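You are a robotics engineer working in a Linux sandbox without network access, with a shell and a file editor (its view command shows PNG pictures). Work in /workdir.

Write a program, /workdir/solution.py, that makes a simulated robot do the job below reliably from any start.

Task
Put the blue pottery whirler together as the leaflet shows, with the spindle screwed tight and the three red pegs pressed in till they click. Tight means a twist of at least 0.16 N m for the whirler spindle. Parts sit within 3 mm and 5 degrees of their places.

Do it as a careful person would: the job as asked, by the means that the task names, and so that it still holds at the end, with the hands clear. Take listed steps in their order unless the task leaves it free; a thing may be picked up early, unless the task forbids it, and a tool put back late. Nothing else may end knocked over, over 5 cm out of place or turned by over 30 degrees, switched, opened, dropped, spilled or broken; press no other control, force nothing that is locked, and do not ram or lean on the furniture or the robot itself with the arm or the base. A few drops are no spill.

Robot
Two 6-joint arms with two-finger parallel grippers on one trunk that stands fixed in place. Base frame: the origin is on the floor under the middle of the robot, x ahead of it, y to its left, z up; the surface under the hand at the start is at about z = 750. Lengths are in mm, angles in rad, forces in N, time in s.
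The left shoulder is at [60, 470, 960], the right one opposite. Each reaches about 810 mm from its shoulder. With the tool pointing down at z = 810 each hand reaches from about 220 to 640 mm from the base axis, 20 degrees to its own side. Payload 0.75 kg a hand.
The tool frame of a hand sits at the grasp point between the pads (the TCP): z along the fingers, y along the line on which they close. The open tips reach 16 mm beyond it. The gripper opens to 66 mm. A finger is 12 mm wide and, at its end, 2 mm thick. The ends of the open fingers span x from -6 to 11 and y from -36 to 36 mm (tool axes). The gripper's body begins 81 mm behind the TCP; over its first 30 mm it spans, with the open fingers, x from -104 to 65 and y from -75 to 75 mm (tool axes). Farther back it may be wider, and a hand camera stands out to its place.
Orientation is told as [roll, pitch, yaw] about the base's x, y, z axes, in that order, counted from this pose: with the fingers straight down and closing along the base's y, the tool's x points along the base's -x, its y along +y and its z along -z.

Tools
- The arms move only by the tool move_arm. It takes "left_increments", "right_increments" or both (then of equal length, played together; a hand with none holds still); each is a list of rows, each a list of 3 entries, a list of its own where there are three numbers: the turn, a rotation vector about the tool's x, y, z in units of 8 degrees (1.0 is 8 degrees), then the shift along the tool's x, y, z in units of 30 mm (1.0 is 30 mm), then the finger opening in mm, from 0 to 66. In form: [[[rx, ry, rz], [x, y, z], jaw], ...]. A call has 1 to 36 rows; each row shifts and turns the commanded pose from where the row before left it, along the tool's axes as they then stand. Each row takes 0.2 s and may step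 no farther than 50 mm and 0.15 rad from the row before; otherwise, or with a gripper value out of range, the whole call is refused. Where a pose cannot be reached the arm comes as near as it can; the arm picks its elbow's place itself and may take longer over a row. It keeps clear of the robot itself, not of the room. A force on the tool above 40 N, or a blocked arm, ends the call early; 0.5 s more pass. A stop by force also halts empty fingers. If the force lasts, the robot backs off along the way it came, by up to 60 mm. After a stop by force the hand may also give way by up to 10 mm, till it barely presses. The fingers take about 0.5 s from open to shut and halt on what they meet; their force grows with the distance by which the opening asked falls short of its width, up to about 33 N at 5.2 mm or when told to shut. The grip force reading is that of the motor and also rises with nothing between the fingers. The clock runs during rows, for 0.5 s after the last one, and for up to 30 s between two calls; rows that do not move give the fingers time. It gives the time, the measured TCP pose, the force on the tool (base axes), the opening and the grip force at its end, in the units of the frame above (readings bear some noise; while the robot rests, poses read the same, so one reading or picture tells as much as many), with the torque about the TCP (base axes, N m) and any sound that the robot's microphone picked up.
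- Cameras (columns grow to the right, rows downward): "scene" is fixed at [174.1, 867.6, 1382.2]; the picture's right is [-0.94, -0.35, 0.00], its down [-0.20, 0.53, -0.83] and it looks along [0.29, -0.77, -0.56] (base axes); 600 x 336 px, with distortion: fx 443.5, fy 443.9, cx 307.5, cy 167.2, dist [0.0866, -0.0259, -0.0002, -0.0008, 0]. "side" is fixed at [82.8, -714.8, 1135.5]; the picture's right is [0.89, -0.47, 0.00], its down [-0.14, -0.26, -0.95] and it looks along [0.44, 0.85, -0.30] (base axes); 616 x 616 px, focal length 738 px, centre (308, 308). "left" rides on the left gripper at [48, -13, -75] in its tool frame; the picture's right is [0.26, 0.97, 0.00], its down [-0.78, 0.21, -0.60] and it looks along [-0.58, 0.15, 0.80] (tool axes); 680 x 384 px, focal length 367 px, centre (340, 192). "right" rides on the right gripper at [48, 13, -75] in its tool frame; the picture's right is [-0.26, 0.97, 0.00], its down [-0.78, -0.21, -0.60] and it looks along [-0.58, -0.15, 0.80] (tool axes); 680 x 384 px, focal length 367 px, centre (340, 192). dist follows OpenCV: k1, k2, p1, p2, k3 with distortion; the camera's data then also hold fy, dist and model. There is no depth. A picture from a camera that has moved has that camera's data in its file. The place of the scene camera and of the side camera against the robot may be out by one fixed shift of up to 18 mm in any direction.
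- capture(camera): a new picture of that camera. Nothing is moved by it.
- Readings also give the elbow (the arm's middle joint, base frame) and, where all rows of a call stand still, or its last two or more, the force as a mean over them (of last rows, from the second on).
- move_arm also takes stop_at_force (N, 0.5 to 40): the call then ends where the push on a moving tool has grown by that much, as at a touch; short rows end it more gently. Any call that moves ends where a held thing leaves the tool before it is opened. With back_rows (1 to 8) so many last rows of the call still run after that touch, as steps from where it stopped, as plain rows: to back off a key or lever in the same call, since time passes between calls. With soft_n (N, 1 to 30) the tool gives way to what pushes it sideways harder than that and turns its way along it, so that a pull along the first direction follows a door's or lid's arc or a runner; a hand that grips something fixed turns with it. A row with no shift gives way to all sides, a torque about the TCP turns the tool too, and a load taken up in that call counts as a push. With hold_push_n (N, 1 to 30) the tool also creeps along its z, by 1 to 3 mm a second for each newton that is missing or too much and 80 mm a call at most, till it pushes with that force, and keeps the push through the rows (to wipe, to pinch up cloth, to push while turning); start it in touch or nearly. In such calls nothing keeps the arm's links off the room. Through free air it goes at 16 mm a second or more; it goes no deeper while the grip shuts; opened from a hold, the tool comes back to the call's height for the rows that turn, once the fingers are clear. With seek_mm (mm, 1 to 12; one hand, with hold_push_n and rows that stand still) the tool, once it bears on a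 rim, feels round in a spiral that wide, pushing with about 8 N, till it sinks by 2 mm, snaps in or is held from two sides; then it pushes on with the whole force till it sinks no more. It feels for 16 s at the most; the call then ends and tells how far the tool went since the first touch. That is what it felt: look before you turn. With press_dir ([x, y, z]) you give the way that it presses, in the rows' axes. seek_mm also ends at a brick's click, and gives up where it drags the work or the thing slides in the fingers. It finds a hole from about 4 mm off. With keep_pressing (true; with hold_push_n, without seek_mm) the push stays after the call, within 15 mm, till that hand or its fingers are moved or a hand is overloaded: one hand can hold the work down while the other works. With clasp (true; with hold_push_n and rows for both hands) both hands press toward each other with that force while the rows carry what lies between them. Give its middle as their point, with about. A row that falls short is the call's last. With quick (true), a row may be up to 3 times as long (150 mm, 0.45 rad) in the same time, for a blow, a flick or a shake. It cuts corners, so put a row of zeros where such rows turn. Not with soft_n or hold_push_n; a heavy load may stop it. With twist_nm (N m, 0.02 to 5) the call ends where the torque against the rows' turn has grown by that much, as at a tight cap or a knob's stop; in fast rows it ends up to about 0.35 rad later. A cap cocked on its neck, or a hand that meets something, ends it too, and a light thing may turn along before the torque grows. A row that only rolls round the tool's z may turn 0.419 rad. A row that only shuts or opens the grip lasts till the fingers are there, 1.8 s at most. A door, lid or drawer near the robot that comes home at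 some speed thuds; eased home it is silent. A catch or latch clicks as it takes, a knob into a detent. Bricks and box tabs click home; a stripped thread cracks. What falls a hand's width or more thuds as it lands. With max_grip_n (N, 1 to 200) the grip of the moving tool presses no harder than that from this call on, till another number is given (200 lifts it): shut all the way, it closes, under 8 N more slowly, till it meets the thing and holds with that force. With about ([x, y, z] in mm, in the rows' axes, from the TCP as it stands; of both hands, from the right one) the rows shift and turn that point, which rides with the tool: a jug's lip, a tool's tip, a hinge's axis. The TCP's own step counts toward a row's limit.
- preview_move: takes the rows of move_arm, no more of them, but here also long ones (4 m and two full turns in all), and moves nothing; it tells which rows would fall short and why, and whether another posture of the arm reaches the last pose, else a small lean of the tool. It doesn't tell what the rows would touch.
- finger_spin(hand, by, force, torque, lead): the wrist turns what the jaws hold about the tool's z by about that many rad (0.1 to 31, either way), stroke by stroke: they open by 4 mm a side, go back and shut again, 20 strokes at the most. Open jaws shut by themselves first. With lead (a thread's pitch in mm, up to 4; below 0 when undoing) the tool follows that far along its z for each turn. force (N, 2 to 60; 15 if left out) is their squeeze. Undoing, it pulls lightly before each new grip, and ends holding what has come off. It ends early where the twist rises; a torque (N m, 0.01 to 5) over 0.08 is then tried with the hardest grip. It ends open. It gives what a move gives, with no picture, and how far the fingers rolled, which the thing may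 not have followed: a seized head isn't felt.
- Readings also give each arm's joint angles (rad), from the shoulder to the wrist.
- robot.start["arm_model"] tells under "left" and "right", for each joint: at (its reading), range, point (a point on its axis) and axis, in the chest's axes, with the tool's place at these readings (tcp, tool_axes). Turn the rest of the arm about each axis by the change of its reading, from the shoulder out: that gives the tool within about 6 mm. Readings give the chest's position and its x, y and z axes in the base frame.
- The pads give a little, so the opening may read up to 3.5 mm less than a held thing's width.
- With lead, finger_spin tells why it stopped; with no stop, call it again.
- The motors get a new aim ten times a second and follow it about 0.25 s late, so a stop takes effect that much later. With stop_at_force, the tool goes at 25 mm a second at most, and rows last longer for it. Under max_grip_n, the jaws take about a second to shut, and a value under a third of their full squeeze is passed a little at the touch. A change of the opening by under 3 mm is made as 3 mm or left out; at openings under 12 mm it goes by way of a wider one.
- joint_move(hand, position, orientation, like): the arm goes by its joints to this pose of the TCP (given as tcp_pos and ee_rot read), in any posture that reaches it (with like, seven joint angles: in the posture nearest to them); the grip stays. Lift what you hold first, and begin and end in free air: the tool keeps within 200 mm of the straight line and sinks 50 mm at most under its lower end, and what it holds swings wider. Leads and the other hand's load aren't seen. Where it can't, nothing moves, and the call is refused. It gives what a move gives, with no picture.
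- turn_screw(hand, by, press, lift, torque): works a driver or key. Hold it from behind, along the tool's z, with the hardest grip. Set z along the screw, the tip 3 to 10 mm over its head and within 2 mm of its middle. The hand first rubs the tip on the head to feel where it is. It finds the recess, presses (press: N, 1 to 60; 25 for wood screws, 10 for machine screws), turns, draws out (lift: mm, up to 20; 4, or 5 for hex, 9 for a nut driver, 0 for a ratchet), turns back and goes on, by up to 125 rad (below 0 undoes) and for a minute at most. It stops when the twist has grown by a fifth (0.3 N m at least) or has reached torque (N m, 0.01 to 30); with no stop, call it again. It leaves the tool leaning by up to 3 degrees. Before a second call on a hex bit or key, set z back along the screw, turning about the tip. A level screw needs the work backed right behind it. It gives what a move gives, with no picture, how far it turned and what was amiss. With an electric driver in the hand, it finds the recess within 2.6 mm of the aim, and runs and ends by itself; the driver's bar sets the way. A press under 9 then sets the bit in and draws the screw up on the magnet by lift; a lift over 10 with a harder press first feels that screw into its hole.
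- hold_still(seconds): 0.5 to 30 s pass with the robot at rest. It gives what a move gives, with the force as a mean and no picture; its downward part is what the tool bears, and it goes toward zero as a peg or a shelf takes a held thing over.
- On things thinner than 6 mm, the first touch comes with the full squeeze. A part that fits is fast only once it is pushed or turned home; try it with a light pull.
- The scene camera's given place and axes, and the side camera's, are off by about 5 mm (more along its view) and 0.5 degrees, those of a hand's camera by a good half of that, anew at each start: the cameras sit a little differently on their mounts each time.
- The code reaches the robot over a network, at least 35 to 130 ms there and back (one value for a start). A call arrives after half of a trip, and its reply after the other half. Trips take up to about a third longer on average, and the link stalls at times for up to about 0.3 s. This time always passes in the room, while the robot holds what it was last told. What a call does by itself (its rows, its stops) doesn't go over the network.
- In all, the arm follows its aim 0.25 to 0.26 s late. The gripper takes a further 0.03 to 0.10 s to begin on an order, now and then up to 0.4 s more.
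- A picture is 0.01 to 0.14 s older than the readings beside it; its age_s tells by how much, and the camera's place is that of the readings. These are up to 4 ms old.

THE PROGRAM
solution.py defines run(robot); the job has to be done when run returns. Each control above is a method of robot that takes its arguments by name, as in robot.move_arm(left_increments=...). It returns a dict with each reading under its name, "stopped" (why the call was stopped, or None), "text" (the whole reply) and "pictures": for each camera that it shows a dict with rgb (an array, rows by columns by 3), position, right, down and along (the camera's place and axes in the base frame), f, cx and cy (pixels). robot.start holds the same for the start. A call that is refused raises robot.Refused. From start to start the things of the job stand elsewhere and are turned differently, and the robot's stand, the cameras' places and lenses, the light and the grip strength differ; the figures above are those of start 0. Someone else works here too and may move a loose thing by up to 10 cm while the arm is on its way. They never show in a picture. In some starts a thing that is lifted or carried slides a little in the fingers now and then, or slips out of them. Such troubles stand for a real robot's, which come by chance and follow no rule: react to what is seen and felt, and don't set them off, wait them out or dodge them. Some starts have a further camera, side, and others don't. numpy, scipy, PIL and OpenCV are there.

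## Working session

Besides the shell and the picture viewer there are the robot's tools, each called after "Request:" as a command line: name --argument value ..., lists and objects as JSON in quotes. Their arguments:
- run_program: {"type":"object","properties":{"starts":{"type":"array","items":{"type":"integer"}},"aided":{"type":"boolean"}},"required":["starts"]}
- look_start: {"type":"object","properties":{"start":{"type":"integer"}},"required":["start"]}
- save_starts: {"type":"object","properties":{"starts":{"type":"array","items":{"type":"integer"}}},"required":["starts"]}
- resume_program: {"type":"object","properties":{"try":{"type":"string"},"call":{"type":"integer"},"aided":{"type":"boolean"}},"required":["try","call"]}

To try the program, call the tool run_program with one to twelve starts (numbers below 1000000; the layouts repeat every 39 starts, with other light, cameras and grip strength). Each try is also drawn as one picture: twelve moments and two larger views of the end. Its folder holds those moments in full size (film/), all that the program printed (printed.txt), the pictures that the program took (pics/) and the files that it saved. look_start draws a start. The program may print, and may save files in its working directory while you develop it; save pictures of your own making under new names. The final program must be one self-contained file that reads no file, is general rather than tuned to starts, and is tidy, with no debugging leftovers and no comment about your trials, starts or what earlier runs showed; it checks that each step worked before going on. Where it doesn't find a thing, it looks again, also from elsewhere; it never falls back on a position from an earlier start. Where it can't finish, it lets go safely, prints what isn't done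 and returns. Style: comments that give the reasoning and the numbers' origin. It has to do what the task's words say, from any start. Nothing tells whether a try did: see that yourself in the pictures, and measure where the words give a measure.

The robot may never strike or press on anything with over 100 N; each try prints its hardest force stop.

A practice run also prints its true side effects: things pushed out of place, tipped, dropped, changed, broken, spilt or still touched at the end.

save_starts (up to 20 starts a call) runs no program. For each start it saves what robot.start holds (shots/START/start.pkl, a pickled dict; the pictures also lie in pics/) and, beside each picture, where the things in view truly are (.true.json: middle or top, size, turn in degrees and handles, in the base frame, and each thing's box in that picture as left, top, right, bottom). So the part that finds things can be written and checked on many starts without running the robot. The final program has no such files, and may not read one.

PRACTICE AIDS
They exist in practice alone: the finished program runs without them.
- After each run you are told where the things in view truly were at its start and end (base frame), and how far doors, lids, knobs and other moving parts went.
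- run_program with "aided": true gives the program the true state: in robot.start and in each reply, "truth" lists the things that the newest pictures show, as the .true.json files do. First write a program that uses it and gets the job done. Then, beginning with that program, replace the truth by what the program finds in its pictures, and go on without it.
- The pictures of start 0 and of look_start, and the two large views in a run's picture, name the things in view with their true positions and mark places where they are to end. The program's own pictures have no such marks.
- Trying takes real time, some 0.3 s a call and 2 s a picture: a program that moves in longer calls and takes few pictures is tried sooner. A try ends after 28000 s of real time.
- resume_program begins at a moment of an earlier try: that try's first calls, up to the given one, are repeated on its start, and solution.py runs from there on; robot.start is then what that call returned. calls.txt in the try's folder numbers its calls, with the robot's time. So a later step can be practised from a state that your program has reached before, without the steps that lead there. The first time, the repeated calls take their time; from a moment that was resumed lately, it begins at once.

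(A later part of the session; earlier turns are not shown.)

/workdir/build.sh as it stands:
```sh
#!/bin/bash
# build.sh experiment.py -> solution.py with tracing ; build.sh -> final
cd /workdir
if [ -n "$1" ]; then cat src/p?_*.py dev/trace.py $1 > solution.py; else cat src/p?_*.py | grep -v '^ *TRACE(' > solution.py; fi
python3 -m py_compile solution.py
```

```bash
cd /workdir && cat src/p7_*.py
```

```text
# ------------------------------------------------------------ planning grips

class Hold:
    """One way to pinch a part, given in the part's frame; it may be spun about the part's axis.

    The pinched point is at height on that axis, and the tool is tilted about the
    line of the pinch. thickness lies between the pads, each finger stays gap off
    it on the way there, and the tips reach depth beyond that point, which lies aside
    from the pads' middle. Where room is short, the hand comes in off centre (slide)
    or across (skew), and the closing fingers bring the part round.
    """

    def __init__(self, thickness, gap, depth, height, tilt, slide=0.0, skew=0.0, cost=0.0, lengthwise=0, aside=0.0):
        self.thickness, self.pad = thickness, np.array([PAD_X + aside, 0, FINGERTIP - depth])
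        self.jaw = thickness + 2 * gap + 0.4 * abs(skew)
        self.cost = cost + 0.25 * abs(slide) + 0.05 * abs(skew)
        pinch = turn(X, np.pi / 2 * lengthwise) @ FINGERS_DOWN @ turn(Y, tilt * DEG) @ shift(-self.pad)
        self.tool = shift(height * Z) @ pinch
        self.entry = shift(height * Z) @ turn(X, skew * DEG) @ shift(slide * Y) @ pinch

    def suits(self, shape):
        """Whether the fingers miss the rest of the part, on the way in and when shut."""
        way = self.entry @ shift(np.outer([0, -8, -16, -24], Z))
        fingers = [carry(way[:, None], both_fingers(FINGER, self.jaw)),
                   carry(self.tool, both_fingers(FINGER, self.thickness + 4))]
        return min(shape.distance(points).min() for points in fingers) > 0.9


def both_ways(*sizes):
    return np.unique(np.r_[sizes, np.negative(sizes)])


def pin_holds(thickness, gap, depth, heights, cost=0.0, blind=0.0):
    """Spindle and pegs lie flat and end upright, so a tool tilted by about 45 degrees to their
    axis is equally far from the vertical at both ends of the way. Larger tilts serve to
    lay them down elsewhere. blind is the cost of those at which the camera hangs too low to see the foot."""
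    plain = grid(heights, both_ways(42, 46, 50, 55, 60, 66, 78, 90, 104, 118, 132), [0], [0])
    tilts = both_ways(46, 60, 75, 90, 105, 120, 134)
    awkward = np.r_[grid(heights, tilts, both_ways(gap - 2), [0]), grid(heights[:1], tilts, [0], both_ways(18, 36))]
    return [Hold(thickness, gap, depth, height, tilt, slide, skew,
                 cost + 0.02 * abs(height - heights[0]) + blind * (50 < tilt < 70))
            for height, tilt, slide, skew in np.r_[plain, awkward]]


def ring_holds(height):
    """On its post a ring is pinched deep; on the table there is room for the very tips only.

    The camera looks 37 degrees off the tool's axis, and places a ring best from straight above.
    """
    return [Hold(38, 7, depth, height, tilt, cost=cost + 0.8 * np.sin((tilt + 37) * DEG) ** 2)
            for depth, cost in ((height + 1.5, 0), (1.7, 1)) for tilt in both_ways(0, 8, 16, 24, 32, 40, 46)]


HOLDS = {
    # The spindle is held by its shaft or across the corners of its hexagon.
    SPINDLE: [hold for hold in pin_holds(16, 8, 4.5, [4, 14, 24], blind=0.6) + pin_holds(34.6, 6, 5, [-20], 1.0)
              if hold.suits(SPINDLE)],
    PEG: pin_holds(16, 7, 3.2, [5, 11]) + [Hold(42, 6, 3.5, 0, 0, cost=0.5, lengthwise=way) for way in (-1, 1)],
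    WASHER: ring_holds(3.5),
    BALL_RING: ring_holds(4.0),
    # The spokes leave room for 8 mm of fingertip beside the hub. Of a well tilted one, only the corner fits in.
    HEAD: [Hold(42, 10, 7.5, HEAD_TOP, tilt) for tilt in both_ways(0, 4, 8)]
    + [Hold(42, 10, 6, HEAD_TOP, tilt, cost=1.5) for tilt in both_ways(15, 22, 28)]
    + [Hold(42, 10, 4.3, HEAD_TOP, tilt, cost=3, aside=-tilt / 20) for tilt in both_ways(36, 43, 50)],
    FOOT: [Hold(48, 8, 4, 37, tilt) for tilt in both_ways(0, 10, 20, 30, 40, 50)],
}
LAST_LOOK = shift([14, 0, -70])  # From here, in the frame of a grip, the part shows whole.
DETOUR = 2.5  # The cost of laying a part down and taking it anew, on the scale of effort.


def effort(arm, tools, jaws, things, askew=0.4):
    """How awkward tool poses are (inf: impossible), with the ways back along the tool and straight up."""
    costs = np.full(tools.shape[:-2], np.inf)
    # Fingers that close askew to the table would scrape it with one tip.
    chosen = (tools[..., 2, 2] < -0.3) & (np.abs(tools[..., 2, 1]) < askew)
    tools, jaws = tools[chosen], np.broadcast_to(jaws, chosen.shape)[chosen]
    if len(tools):
        q = arm.solve(np.array([tools, tools @ shift(-20 * Z), shift(55 * Z) @ tools, tools @ LAST_LOOK]))
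        leeway, room = arm.leeway(q).min(0), Room(things)
        least = np.where((leeway > 0) & (np.abs(q - q[0]).max((0, 2)) < 0.7), 7.0, 0.0)
        for postures, opening, reserve in zip(q, (jaws, jaws, jaws, np.full(len(jaws), OPEN)), (0, 0, 3, 3)):
            good = least > 0.6
            if good.any():
                least[good] = np.minimum(least[good], room.clearance(arm, postures[good], opening[good]) - reserve)
        # Hand and things are placed to about 2 mm each, so less than 4 of room is a gamble.
        cost = 0.12 * (7 - least) + 0.45 * np.maximum(4 - least, 0)
        # A nearly stretched arm lands millimetres off its aims.
        cost += 3 * np.maximum(0.25 - leeway, 0) + 12 * np.maximum(LOWEST[2] + 0.1 - q[:2, :, 2].min(0), 0)
        cost += 3 * np.abs(tools[:, 2, 1]) + 0.15 * np.abs(q[0, :, 3]) + 1.3 * (np.pi - lean(tools)) ** 2
        for shunned in arm.shunned:
            cost += 1.5 * np.exp(-((between(shunned, tools) / np.repeat([10, 0.3], 3)) ** 2).sum(1))
        costs[chosen] = np.where(least > 0.6, cost, np.inf)
    return costs


def best_spins(arm, count, poses, grips, jaws, things, askew=0.4):
    """For each pose of a part and each grip: the least effort, and which of count spins about its axis gives it."""
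    spins = turn(Z, around(count))
    costs = effort(arm, poses[:, None, None] @ spins @ np.array(grips)[:, None], np.array(jaws)[:, None], things, askew)
    return costs.min(2), spins[costs.argmin(2)]


def free_places(arms, things, shape, count=20):
    """Poses in which a part could lie free on the table or the board, first those that both hands reach best."""
    room, poses = Room(things), shape.poses(around(12) if shape in (PEG, SPINDLE) else [0.0])[::len(shape.rests)]
    # What lies between the things on the table is table too.
    sides = np.concatenate([carry(thing.pose, thing.shape.skin)[:, 1] for thing in things])
    places = grid(room.front + np.arange(shape.radius + 5, 320, 14),
                  np.arange(sides.min() + shape.radius, sides.max() - shape.radius, 14), [TABLE])
    for board in room.of(BOARD) if shape is not HEAD else []:
        places = np.r_[places, carry(board.pose, grid(spread(120 - shape.radius, 20), [59 - shape.radius], [BOARD_TOP]))]
    poses = shift(places)[:, None] @ poses
    # The room round each pose is taken at the height of the part's top, clear of what it lies on.
    outlines = carry(poses, shape.skin[::4])
    outlines[..., 2] = np.maximum(outlines[..., 2], places[:, 2, None, None] + 14)
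    gaps = room.distance(outlines, table=False).min(2) * (room.distance(places + 110 * Z, table=False) > 20)[:, None]
    reach = np.max([apart(places, spot(arm.shoulder)) for arm in arms], 0)
    chosen = []
    for k in np.argsort(reach - 5 * np.minimum(gaps, 30).mean(1)):
        if len(chosen) < count and gaps[k].max() > 12 and (apart(places[k], places[chosen]) > 45).all():
            chosen.append(k)
    return poses[chosen][gaps[chosen] > 12]


def plan(arms, thing, places, now, later):
    """How to get a part to one of places: arm, hold, its spin, and where to lay the part down first (or None).

    now are the things round it at present, later those when its turn comes.
    """
    def costs(arm, poses, holds, things, grip='tool', askew=0.4):
        grips, jaws = zip(*[(getattr(hold, grip), hold.jaw) for hold in holds])
        return best_spins(arm, 6 if thing.shape is HEAD else 72, poses, grips, jaws, things, askew)

    holds, options = np.array(HOLDS[thing.shape]), []
    own = np.array([hold.cost for hold in holds])
    plain = np.array([np.array_equal(hold.tool, hold.entry) for hold in holds])
    # Holds that differ only in how the hand comes in are alike at the place.
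    _, first, alike = np.unique([hold.tool.round(3) for hold in holds], True, True, axis=0)
    alike = alike.ravel()
    puts = {arm: costs(arm, places, holds[first], later)[0].min(0)[alike] + own for arm in arms}
    for arm in arms:
        usable = np.flatnonzero(np.isfinite(puts[arm]))
        if len(usable):
            (take,), (spins,) = costs(arm, thing.pose[None], holds[usable], later, 'entry')
            k = (take + puts[arm][usable]).argmin()
            options.append((take[k] + puts[arm][usable[k]], arm, holds[usable[k]], spins[k], None))
    if not any(option[0] < 2 + DETOUR for option in options):
        rests = free_places(arms, set(now + later), thing.shape)
        onward = np.full(len(rests), 12.0)  # Even without a way on from there, another place is a gain.
        for arm in arms if len(rests) else []:
            few = np.argsort(puts[arm] + 9 * ~plain)[:6]
            onward = np.minimum(onward, (costs(arm, rests, holds[few], later, askew=0.01)[0] + puts[arm][few]).min(1))
        # From the board, or near the table's edge, a part may roll off.
        onward += spot(rests)[:, 2] > TABLE + BOARD_TOP + 4
        onward += np.maximum(Room(now).front + 70 - spot(rests)[:, 0], 0) / 60
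        for arm in arms if len(rests) else []:
            (take,), (spins,) = costs(arm, thing.pose[None], holds, now, 'entry')
            order = np.argsort(take + own)[:np.isfinite(take).sum()]
            few = order[np.sort(np.unique(alike[order], return_index=True)[1])[:12]]
            if not len(few):
                continue
            totals = (take + own)[few] + costs(arm, rests, holds[few], now, askew=0.01)[0] + onward[:, None] + DETOUR
            where, k = np.unravel_index(totals.argmin(), totals.shape)
            options.append((totals.min(), arm, holds[few[k]], spins[few[k]], rests[where]))
    total, *best = min(options, key=lambda option: option[0], default=[np.inf])
    TRACE('plan', thing, total, *best)
    if np.isinf(total):
        raise Hemmed(thing, 'cannot be gripped as it seems to lie')
    return best
```

```bash
cd /workdir && cat dev/trace.py dev/e15.py; sed -n 1,62p runs/067_start425/calls.txt | tr '\n' ';'; ls runs/067_start425/pics runs/067_start425/film | tr '\n' ' '
```

```text
import pickle,time,os
np.set_printoptions(precision=2,suppress=True,linewidth=250)
class Counted:
    """counts calls as calls.txt does, logs replies"""
    n=0;clock=0
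    def __init__(s,r): s.r=r;s.start=r.start;s.Refused=r.Refused
    def __getattr__(s,k):
        f=getattr(s.r,k)
        def g(**a):
            out=f(**a);Counted.n+=1;Counted.clock=out.get('clock',Counted.clock)
            if k!='capture':
                extra=[l for l in out['text'].split('\n') if not l.startswith(('left','right','chest','clock'))]
                if extra: TRACE('TEXT',extra,[x for x in out if not x.startswith(('left','right','chest','clock','text','stopped','pictures'))])
                LOG.append((Counted.n,k,a,{x:y for x,y in out.items() if x!='pictures'}))
            return out
        return g
LOG=[]
def TRACE(tag,*a):
    def f(x):
        if isinstance(x,Fit): return f"[{getattr(x.shape,'name','')} {spot(x.pose)} z{x.pose[:3,2]} m{x.match:.2f} v{x.visible:.2f} t{x.tint:.2f}]"
        if isinstance(x,Hold): return f'H(w{x.thickness:.0f} jaw{x.jaw:.0f} h{carry(x.tool,x.pad[None])[0,2]:.0f} tilt{np.arctan2(x.tool[0,2],-x.tool[2,2])/DEG:.0f} c{x.cost:.1f})'
        if isinstance(x,Chain): return x.name
        if isinstance(x,Shape): return x.name
        if isinstance(x,Thing): return f"<{x.shape.name} {spot(x.pose)} z{x.pose[:3,2]}>"
        if isinstance(x,np.ndarray) and x.shape==(4,4): return f"P{spot(x)}z{x[:3,2]}"
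        if isinstance(x,np.ndarray) and x.size>12: return f"rms{np.sqrt(np.mean(x**2)):.2f}"
        if isinstance(x,float): return f"{x:.2f}"
        return str(x)
    with open('trace.txt','a') as o: print(f'#{Counted.n} t{Counted.clock:.0f} c{time.process_time():.0f}',tag,*map(f,a),file=o)
    if tag=='step': checkpoint(*a)
SHAPES={s.name:s for s in (FOOT,SPINDLE,PEG,WASHER,BALL_RING,HEAD,BOARD,LEAFLET,RIM,SHEET)}
class _P(pickle.Pickler):
    def persistent_id(s,o):
        if isinstance(o,Shape): return ('shape',o.name)
        if isinstance(o,Counted): return ('robot',)
        if isinstance(o,type) and o.__name__ in ('Thing','Room','Arm','Eyes','Job','Hands','View','Hold','Job'): return ('class',o.__name__)
def checkpoint(job,*a):
    views=job.views;job.views=[]
    with open(f'state_{Counted.n}.pkl','wb') as o: _P(o).dump(job)
    job.views=views;save_log()
def save_log(): pickle.dump(LOG,open('log.pkl','wb'))
def restore(path,robot):
    class U(pickle.Unpickler):
        def persistent_load(s,p): return SHAPES[p[1]] if p[0]=='shape' else robot if p[0]=='robot' else globals()[p[1]]
    Counted.n=int(path.split('_')[-1][:-4])
    e=U(open(path,'rb')).load()
    for a in e.arms:
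        a.__dict__.setdefault('shunned',[]);a.__dict__.setdefault('clicked',False);q,w=a.q,a.width;a.read(robot.start);TRACE('restore',a,(a.q-q)*1000,a.width-w,robot.start.get('stopped'))
        assert np.abs(a.q-q).max()<.04 and abs(a.width-w)<3,'replay differs'
    return e
def dump_views(e,name='views.pkl'):
    pickle.dump(dict(err=[a.error for a in e.arms],wood=[a.wood for a in e.arms],foot=e.foot.pose,views=[(v.arm.name,v.q,v.width,cv2.imencode('.png',v.rgb)[1]) for v in e.views]),open(name,'wb'))
_look=Eyes.look
def _traced_look(s,arm):
    v=_look(s,arm);os.makedirs('looks',exist_ok=True);cv2.imwrite(f'looks/{Counted.n}.png',v.rgb[...,::-1])
    pickle.dump(dict(arm=arm.name,q=v.q,width=v.width,err=arm.error,wood=arm.wood,focal=v.focal,centre=v.centre,load=v.load and (v.load.shape.name,v.load.pose),pad=getattr(arm,'hold',None) and arm.hold.pad,things=[(t.shape.name,t.pose) for t in s.room.things]),open(f'looks/{Counted.n}.pkl','wb'))
    return v
Eyes.look=_traced_look
def where():
    import traceback
    return ' '.join(l.split(', in ')[1]+':'+l.split('line ')[1].split(',')[0] for l in traceback.format_exc().split('\n') if ', in ' in l)
Arm.force=property(lambda s:np.array(s.reply[s.name+'_contact_force']),lambda s,v:None)
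_run=run
def run(robot):
    try: _run(Counted(robot))
    except Exception as x: print('CRASH',repr(x),where())
    TRACE('end');save_log()
1 1.4 s joint_move;2 4.8 s move_arm;3 5.6 s joint_move;4 8.4 s move_arm;5 8.5 s capture;6 13.5 s move_arm;7 13.5 s capture;8 20.6 s move_arm;9 20.6 s capture;10 25.0 s move_arm;11 25.1 s capture;12 29.6 s move_arm;13 29.7 s capture;14 34.0 s move_arm;15 34.0 s capture;16 36.8 s move_arm;17 36.8 s capture;18 42.0 s move_arm;19 42.1 s capture;20 49.0 s move_arm;21 53.8 s move_arm;22 53.9 s capture;23 61.7 s move_arm;24 61.7 s capture;25 68.2 s move_arm;26 68.3 s capture;27 74.3 s move_arm;28 74.4 s capture;29 79.0 s move_arm;30 79.0 s capture;31 84.1 s move_arm;32 84.2 s capture;33 89.6 s move_arm;34 89.6 s capture;35 93.6 s move_arm;36 93.7 s capture;37 103.5 s move_arm;38 108.7 s move_arm;39 108.7 s capture;40 114.6 s move_arm;41 118.4 s move_arm;42 118.4 s capture;43 123.0 s move_arm;44 126.2 s move_arm;45 126.2 s capture;46 159.8 s move_arm;47 159.9 s capture;48 164.8 s move_arm;49 164.8 s capture;50 166.3 s move_arm;51 167.1 s move_arm;52 168.4 s move_arm;53 169.4 s move_arm;54 170.2 s move_arm;55 171.7 s move_arm;56 173.1 s move_arm;57 173.2 s capture;58 181.6 s move_arm;59 184.9 s move_arm;60 185.8 s move_arm;61 185.9 s capture;62 187.2 s move_arm;runs/067_start425/film: 00_0s.png 01_21s.png 02_42s.png 03_68s.png 04_90s.png 05_123s.png 06_168s.png 07_203s.png 08_246s.png 09_291s.png 10_342s.png 11_387s.png  runs/067_start425/pics: 000_left.json 000_left.png 000_right.json 000_right.png 000_scene.json 000_scene.png 000_side.json 000_side.png 006_right.json 006_right.png 009_right.json 009_right.png 012_right.json 012_right.png 014_right.json 014_right.png 017_right.json 017_right.png 019_right.json 019_right.png 022_right.json 022_right.png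 025_right.json 025_right.png 029_left.json 029_left.png 032_left.json 032_left.png 035_left.json 035_left.png 038_left.json 038_left.png 040_left.json 040_left.png 043_left.json 043_left.png 046_left.json 046_left.png 048_left.json 048_left.png 052_right.json 052_right.png 056_left.json 056_left.png 060_right.json 060_right.png 063_right.json 063_right.png 065_right.json 065_right.png 074_right.json 074_right.png 079_right.json 079_right.png 095_right.json 095_right.png 102_right.json 102_right.png 104_right.json 104_right.png 110_right.json 110_right.png 121_right.json 121_right.png 
```

```bash
cd /workdir && ./build.sh dev/e15.py && python3 -c "
from PIL import Image
n=['060','063','065','074','079','095','102','104','110','121']
im=Image.new('RGB',(680*2,384*5))
for k,x in enumerate(n): im.paste(Image.open(f'runs/067_start425/pics/{x}_right.png'),(680*(k%2),384*(k//2)))
im.save('v.png')"
```

```text
(no output)
```

Request:
run_program --starts '[425]'

```text
start 425: the program ran to its end; ended at 956 s after 440 calls; force stops 0; side effects: none; picture: runs/068_start425/film.png
truly, at the start (base frame, mm): bearing washer middle [391.0, -147.0, 779.0], turned 95.0 degrees; ball ring middle [465.0, -141.0, 780.0], turned 95.0 degrees; bearing washer middle [540.0, -135.0, 779.0], turned 95.0 degrees; spoked whirler head middle [430.0, 314.0, 770.0], turned 95.0 degrees; whirler spindle middle [616.0, -121.0, 771.0], turned -15.0 degrees; centring peg middle [615.0, 82.0, 758.0], turned -165.0 degrees; centring peg middle [341.0, 138.0, 758.0], turned 116.0 degrees; centring peg middle [587.0, 29.0, 758.0], turned 100.0 degrees; cast whirler foot middle [460.0, 115.0, 771.0], turned -90.0 degrees; whirler parts board middle [478.0, -110.0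, 765.0], turned -85.0 degrees
truly, at the end (base frame, mm): bearing washer middle [459.0, 116.0, 826.0], turned -150.0 degrees; ball ring middle [459.0, 116.0, 819.0], turned 30.0 degrees; bearing washer middle [459.0, 116.0, 811.0], turned 41.0 degrees; spoked whirler head middle [459.0, 117.0, 850.0], turned 165.0 degrees; whirler spindle middle [459.0, 116.0, 821.0], turned 92.0 degrees; centring peg middle [513.0, 131.0, 880.0], turned -66.0 degrees; centring peg middle [420.0, 156.0, 880.0], turned -112.0 degrees; centring peg middle [444.0, 63.0, 880.0], turned -131.0 degrees
Done: spindle screwed tight
Done: first washer
Done: ball ring
Done: second washer
Done: head
Done: first peg
Done: second peg
Done: third peg
```

View /workdir/v.png

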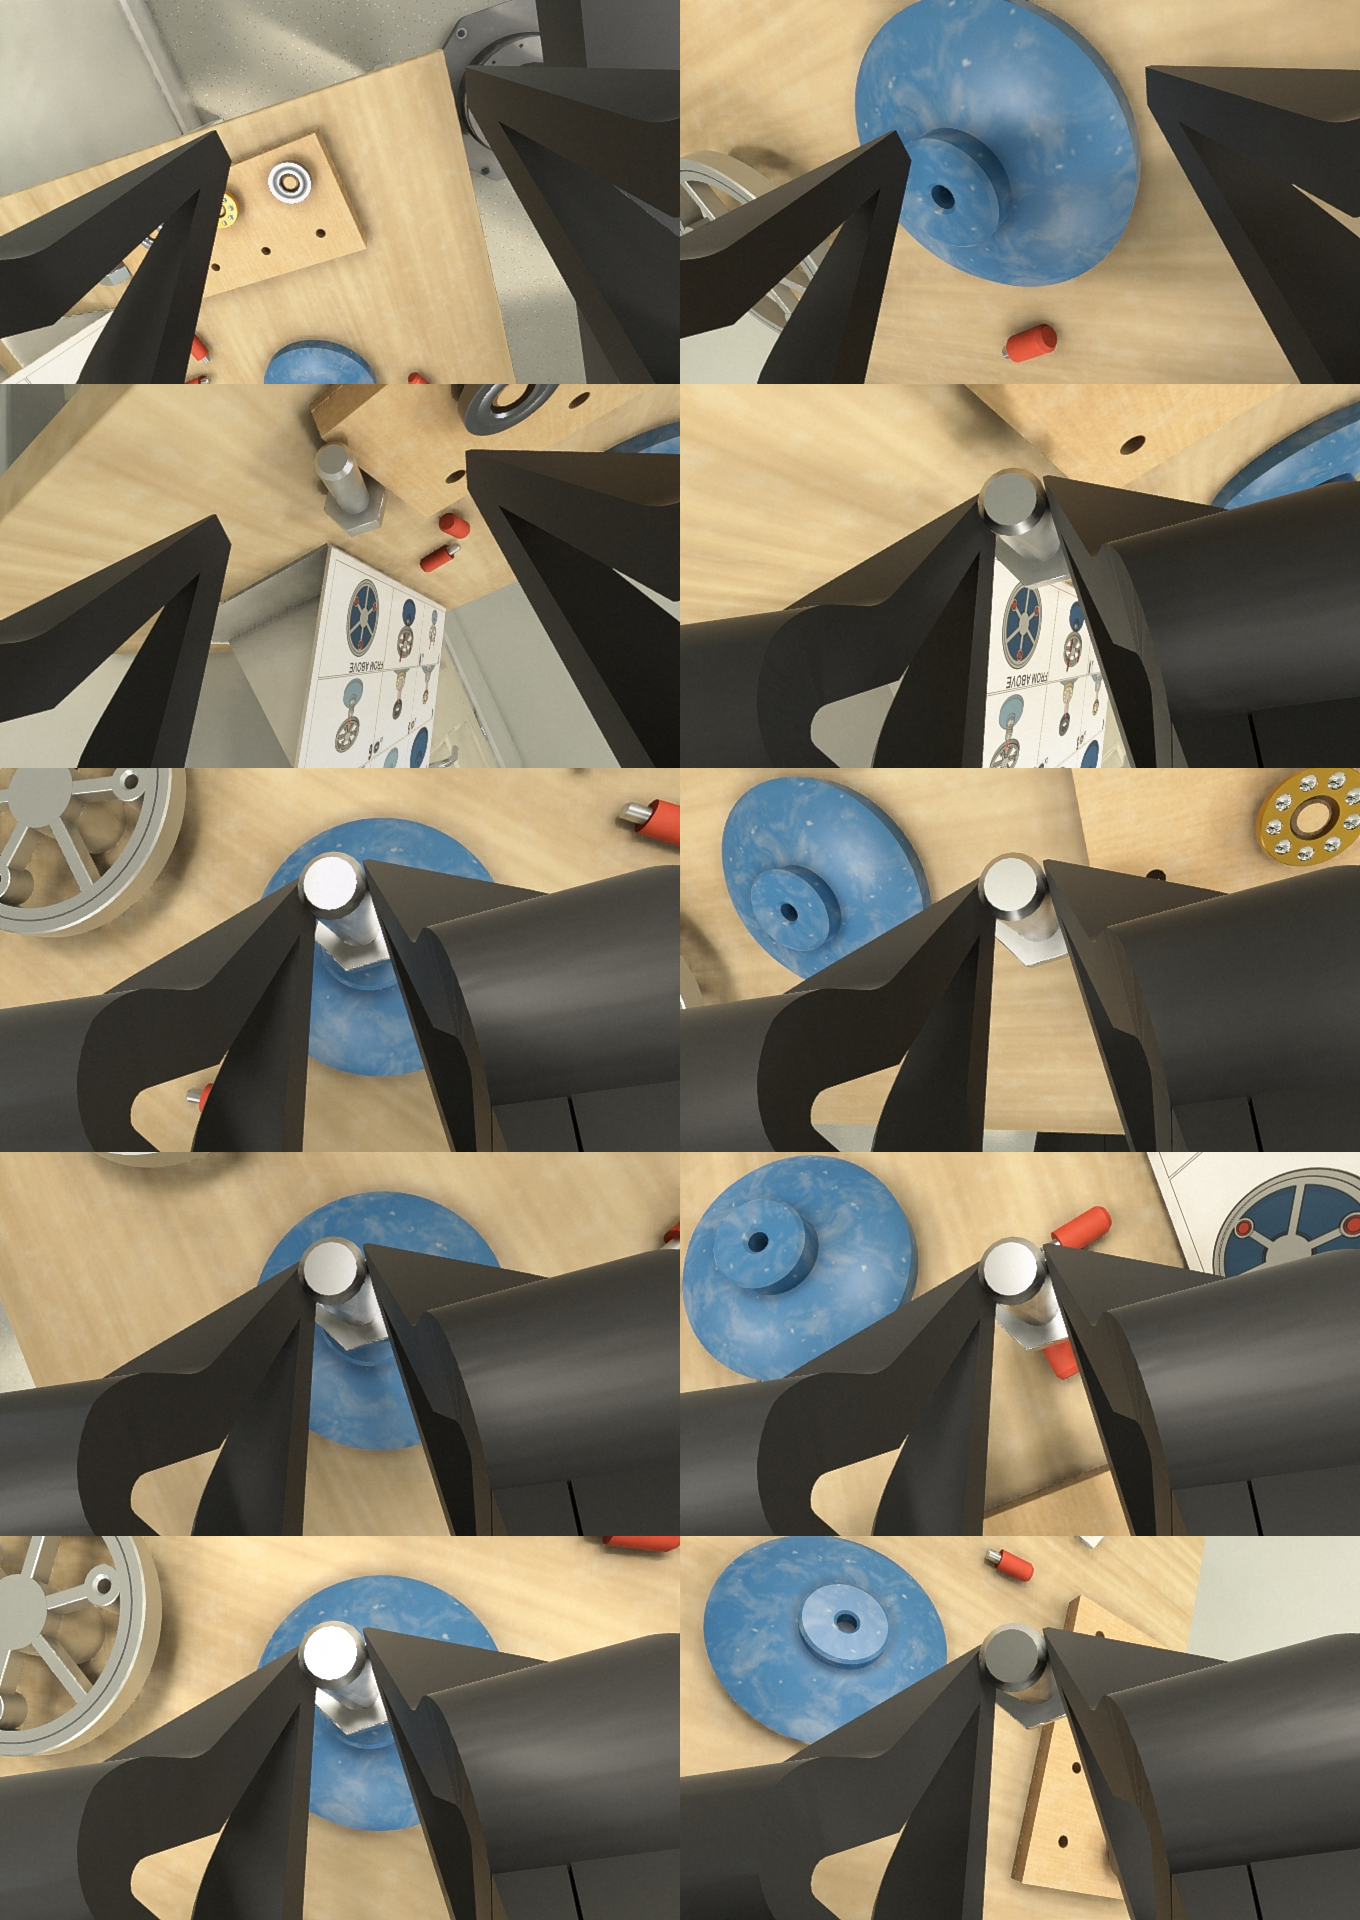

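```bash
cd /workdir && grep -v " dip \| lower " runs/068_start425/trace.txt | sed -n 1,75p | cut -c1-260
```

```text
#5 t9 c4 calib right [foot [459.72 119.35 754.03] z[-0.   -0.05  1.  ] m0.93 v0.79 t0.98] 0.10
#7 t15 c5 calib right [foot [431.97 115.84 736.69] z[0.1  0.01 1.  ] m0.91 v1.00 t0.85] 0.83
#9 t22 c7 calib right [foot [445.65 114.82 746.87] z[0.01 0.02 1.  ] m0.89 v0.96 t0.81] 2.59
#11 t27 c8 calib right [foot [449.29 119.74 750.62] z[-0.    0.01  1.  ] m0.85 v1.00 t0.85] 2.65
#13 t32 c9 calib right [foot [449.52 119.99 750.44] z[-0.   -0.01  1.  ] m0.85 v1.00 t0.98] 2.95
#15 t37 c10 calib right [foot [449.45 120.04 749.78] z[ 0.01 -0.    1.  ] m0.88 v0.96 t0.86] 2.84
#17 t40 c11 calib right [foot [450.18 119.39 748.58] z[0. 0. 1.] m0.84 v1.00 t0.98] 2.81
#19 t45 c12 calib right [foot [449.82 120.75 750.3 ] z[-0.01  0.    1.  ] m0.89 v1.00 t0.79] 2.83
#22 t58 c14 calib left [foot [446.4  111.59 734.58] z[0.06 0.04 1.  ] m0.89 v0.99 t0.98] 2.84
#24 t66 c15 calib left [foot [457.57 122.12 749.16] z[-0.01 -0.01  1.  ] m0.87 v0.95 t0.91] 2.84
#26 t73 c16 calib left [foot [453.72 116.1  750.24] z[-0.   -0.01  1.  ] m0.90 v1.00 t0.79] 2.84
#28 t80 c17 calib left [foot [454.6  117.52 750.42] z[-0.    0.01  1.  ] m0.81 v0.90 t0.98] 2.84
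#30 t85 c18 calib left [foot [455.37 116.51 750.3 ] z[0. 0. 1.] m0.87 v1.00 t0.80] 2.94
#32 t90 c20 calib left [foot [453.53 117.88 750.04] z[ 0. -0.  1.] m0.88 v0.89 t0.79] 3.00
#34 t96 c21 calib left [foot [453.21 118.22 749.99] z[-0.  0.  1.] m0.86 v0.84 t0.98] 3.06
#36 t102 c22 calib left [foot [454.18 119.01 749.7 ] z[ 0. -0.  1.] m0.93 v1.00 t0.82] 3.02
#36 t102 c26 leaflet [sheet [665.64 166.82 755.68] z[ 0.52 -0.02  0.86] m0.93 v0.22 t0.95]
#44 t136 c35 search 0.82 [head [421.5  317.21 749.92] z[ 0. -0.  1.] m0.80 v0.98 t0.99] 3 True [head [420.98 318.73 748.48] z[ 0.01 -0.    1.  ] m0.83 v0.60 t0.98]
#44 t136 c37 search 0.82 [head [421.5  317.21 749.92] z[ 0. -0.  1.] m0.80 v0.98 t0.99] 3 True [head [420.98 318.73 748.48] z[ 0.01 -0.    1.  ] m0.83 v0.60 t0.98]
#44 t136 c39 search 0.46 [head [432.58 369.24 748.58] z[-0.01  0.02  1.  ] m0.32 v0.83 t0.80] 3 True [head [432.99 367.83 748.55] z[-0.01  0.02  1.  ] m0.16 v0.50 t0.45]
#44 t136 c40 search 0.44 [head [429.9  370.02 748.49] z[-0.01  0.02  1.  ] m0.32 v0.87 t0.81] 3 True [head [429.21 370.99 748.38] z[-0.01  0.01  1.  ] m0.23 v0.52 t0.45]
#44 t136 c43 search 0.83 [peg [580.73  31.85 757.6 ] z[ 0.18 -0.98  0.  ] m0.95 v1.00 t0.80] 3 True [peg [583.58  30.86 756.73] z[ 0.18 -0.98  0.01] m0.91 v1.00 t0.72]
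#44 t136 c43 search 0.91 [peg [333.33 140.05 757.01] z[ 0.45 -0.89  0.  ] m0.93 v1.00 t0.89] 3 True [peg [333.86 140.02 756.82] z[ 0.45 -0.89  0.01] m0.88 v1.00 t0.80]
#44 t136 c43 search 0.84 [peg [609.71  85.03 756.72] z[ 0.97  0.26 -0.  ] m0.89 v1.00 t0.80] 3 True [peg [610.61  83.85 756.65] z[0.97 0.23 0.  ] m0.87 v0.83 t0.82]
#44 t136 c44 search 0.62 [peg [625.51  89.36 756.98] z[-0.97 -0.26  0.  ] m0.50 v0.98 t0.65] 3 True [peg [625.93  89.31 756.62] z[-0.96 -0.28  0.  ] m0.57 v1.00 t0.64]
#44 t136 c44 search 0.67 [peg [583.99  22.33 756.46] z[-0.19  0.98  0.  ] m0.58 v1.00 t0.76] 3 True [peg [586.11  22.3  756.24] z[-0.19  0.98  0.  ] m0.68 v1.00 t0.66]
#44 t136 c44 search 0.69 [peg [336.94 132.87 757.17] z[-0.45  0.89 -0.  ] m0.61 v1.00 t0.78] 3 True [peg [337.81 131.99 757.07] z[-0.44  0.9  -0.  ] m0.66 v1.00 t0.72]
#44 t136 c45 search 0.78 [peg [617.47  87.1  756.79] z[-0.97 -0.25  0.01] m0.75 v1.00 t0.72] 3 True [peg [619.    85.64 756.62] z[-0.97 -0.22  0.01] m0.84 v0.54 t0.72]
#44 t136 c45 search 0.73 [peg [609.73  85.02 756.7 ] z[ 0.97  0.26 -0.  ] m0.89 v1.00 t0.80] 3 True [peg [610.65  83.83 756.63] z[0.97 0.23 0.  ] m0.87 v0.83 t0.82]
#44 t136 c47 search 0.93 [washer [ 384.18 -144.27  775.88] z[-0.  0.  1.] m0.75 v1.00 t0.99] 3 True [washer [ 384.93 -144.87  775.84] z[-0.  0.  1.] m0.75 v1.00 t0.98]
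#44 t136 c47 search 0.82 [washer [ 534.48 -131.89  775.63] z[0. 0. 1.] m0.91 v1.00 t0.98] 3 True [washer [ 533.88 -132.07  775.59] z[ 0. -0.  1.] m0.75 v0.62 t0.85]
#44 t136 c48 search 0.52 [washer [633.16 -10.95 775.55] z[0. 0. 1.] m0.37 v1.00 t0.91] 3 True [washer [632.42 -12.56 775.55] z[0. 0. 1.] m0.23 v1.00 t0.19]
#44 t136 c48 search 0.51 [washer [478.87 342.96 776.01] z[0. 0. 1.] m0.39 v0.95 t0.71] 3 True [washer [478.98 341.4  776.03] z[ 0. -0.  1.] m0.25 v1.00 t0.60]
#44 t136 c48 search 0.55 [washer [636.98  13.27 775.81] z[0. 0. 1.] m0.46 v1.00 t0.98] 3 True [washer [637.73  14.23 775.8 ] z[0. 0. 1.] m0.23 v1.00 t0.31]
#44 t136 c50 search 0.89 [ball ring [ 459.09 -138.21  775.95] z[-0.  0.  1.] m0.87 v1.00 t0.92] 3 True [ball ring [ 459.12 -138.36  775.78] z[-0.  0.  1.] m0.97 v1.00 t0.98]
#44 t136 c51 search 0.61 [ball ring [ 521.65 -104.35  775.87] z[-0.  0.  1.] m0.51 v0.97 t0.77] 3 True [ball ring [ 517.14 -105.62  775.86] z[-0.  0.  1.] m0.47 v0.82 t0.72]
#44 t136 c51 search 0.48 [ball ring [540.5   40.9  776.35] z[-0. -0.  1.] m0.29 v1.00 t0.79] 3 True [ball ring [539.35  41.74 776.3 ] z[-0. -0.  1.] m0.23 v1.00 t0.79]
#44 t136 c51 search 0.62 [ball ring [ 384.2  -144.22  775.53] z[-0.  0.  1.] m0.78 v1.00 t0.05] 3 True [ball ring [ 384.92 -144.92  775.54] z[-0.  0.  1.] m0.81 v1.00 t0.04]
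#44 t136 c72 search 0.64 [spindle [ 609.51 -116.89  770.33] z[-0.23 -0.96  0.17] m0.61 v0.96 t0.91] 3 True [spindle [ 609.28 -117.98  770.36] z[-0.24 -0.95  0.22] m0.77 v1.00 t0.97]
#44 t136 c73 search 0.50 [spindle [ 230.94 -132.62  763.62] z[ 0.07 -0.99 -0.15] m0.33 v0.91 t0.98] 2 True [spindle [ 230.22 -132.52  763.79] z[ 0.09 -0.99 -0.12] m0.31 v0.79 t0.97]
#44 t136 c73 search 0.44 [spindle [ 242.19 -179.57  773.45] z[0.13 0.97 0.2 ] m0.23 v0.97 t0.99] 3 True [spindle [ 242.22 -179.61  773.45] z[0.12 0.98 0.18] m0.20 v1.00 t0.97]
#44 t136 c74 search 0.41 [spindle [ 612.62 -124.06  771.26] z[0.17 0.97 0.19] m0.36 v0.95 t0.81] 3 True [spindle [ 612.5  -124.13  771.33] z[0.17 0.97 0.19] m0.38 v1.00 t0.97]
#44 t136 c74 search 0.34 [spindle [471.05 413.53 772.52] z[-0.71 -0.67  0.21] m0.06 v0.30 t0.07] 2 True [spindle [471.17 413.87 772.52] z[-0.71 -0.67  0.21] m0.00 v0.20 t0.07]
#44 t136 c74 search 0.46 [spindle [ 237.33 -123.25  770.84] z[0.24 0.94 0.24] m0.25 v0.93 t0.98] 2 True [spindle [ 237.81 -121.63  770.86] z[0.22 0.95 0.22] m0.21 v0.86 t0.97]
#44 t136 c75 search 0.42 [spindle [ 232.52 -173.57  764.26] z[ 0.   -0.98 -0.21] m0.21 v0.84 t0.99] 3 False [spindle [ 231.61 -173.76  764.25] z[ 0.02 -0.98 -0.2 ] m0.19 v1.00 t0.97]
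#44 t136 c79 board 0.70 [board [ 471.42 -106.56  749.88] z[-0.  0.  1.] m0.90 v0.82 t1.00]
#44 t136 c79 things <foot [453.38 118.23 750.  ] z[0. 0. 1.]> <leaflet [665.64 166.82 755.68] z[ 0.52 -0.02  0.86]> <head [421.5  317.21 750.  ] z[0. 0. 1.]> <peg [333.33 140.05 758.  ] z[ 0.45 -0.89  0.  ]> <peg [580.73  31.85 758.  ] z[ 0.18 -0.98  0.  ]> <p
#44 t136 c79 step <<run_path>.Job object at 0x7f14319aa660>
#44 t136 c83 plan <spindle [ 609.51 -116.89  771.  ] z[-0.25 -0.95  0.21]> 3.01 right H(w16 jaw32 h24 tilt-42 c0.4) P[0. 0. 0.]z[0. 0. 1.] None
#47 t179 c84 whirler <foot [453.38 118.23 750.  ] z[0. 0. 1.]> [foot [453.65 117.75 750.53] z[-0.  0.  1.] m0.85 v0.79 t0.94]
#49 t184 c84 before <spindle [ 609.51 -116.89  771.  ] z[-0.25 -0.95  0.21]> [spindle [ 609.91 -118.03  769.58] z[-0.23 -0.95  0.19] m0.84 v1.00 t0.96]
#58 t192 c84 at [ 0.98 -0.   -0.36] [-10.7  -3.5   1.1]
#59 t194 c84 gripped 15.20 [ 0.71  0.85 -0.05] [-9.8 -2.5  0.9]
#60 t195 c84 lifted 15.20 [ 4.2  0.9 -6.6] [ 0.96 26.04 12.16 -7.13 -0.17  0.3 ]
#61 t195 c85 load <spindle [-14.28   0.    29.93] z[ 0.67  0.   -0.74]> P[-13.5   -0.17  29.69]z[ 0.67  0.01 -0.74] [spindle [ 605.2  -122.37  810.65] z[-0.23 -0.95  0.2 ] m0.86 v0.39 t0.97]
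#64 t208 c85 hover [-0.9  -0.51 -2.11]
#65 t208 c86 load <spindle [-13.5   -0.17  29.69] z[ 0.67  0.01 -0.74]> P[-14.89  -0.23  31.74]z[ 0.66  0.01 -0.75] [spindle [453.64 117.08 835.01] z[ 0.01 -0.01  1.  ] m0.72 v0.41 t0.97]
#65 t208 c86 group [-0.16 -0.19  0.37  0.01 -0.03  0.  ] 0.96 0.35
#65 t208 c86 hover [-0.4   0.37  1.05]
#71 t215 c86 inserted 2.00 [-0.1   0.08 -3.14]
#72 t216 c86 released [ 1.15 -0.02  0.28]
#77 t229 c86 whirler <foot [453.65 117.75 750.53] z[0. 0. 1.]> [foot [452.91 118.09 750.02] z[ 0. -0.  1.] m0.86 v0.59 t0.98]
#77 t229 c86 spindle [spindle [451.96 118.73 828.15] z[ 0.01 -0.01  1.  ] m0.88 v1.00 t0.48]
#85 t251 c87 stroke 15.20 0.14 [ 0.5 -0.7 -0.3] True
#88 t256 c87 spindle [spindle [452.62 118.38 826.62] z[-0.01  0.01  1.  ] m0.84 v1.00 t0.86]
#92 t270 c87 stroke 15.20 0.16 [ 0.8 -0.7 -0.2] True
#95 t275 c87 spindle [spindle [452.65 118.27 825.1 ] z[-0.01  0.01  1.  ] m0.89 v1.00 t0.87]
#97 t287 c87 stroke 15.20 0.13 [-0.2 -0.6  0.3] True
#100 t292 c88 spindle [spindle [452.26 119.14 822.77] z[-0.02  0.02  1.  ] m0.73 v1.00 t0.88]
#104 t305 c88 stroke 15.20 0.13 [ 1.8 -2.   0.5] True
#107 t310 c88 spindle [spindle [451.73 118.93 822.27] z[-0.01  0.01  1.  ] m0.80 v1.00 t0.89]
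#113 t317 c88 hex 29.60
#121 t341 c88 spindle [spindle [451.71 119.36 820.36] z[-0.  0.  1.] m0.88 v1.00 t0.97]
#121 t341 c88 home False 0.34
#125 t353 c88 hex 29.60
```

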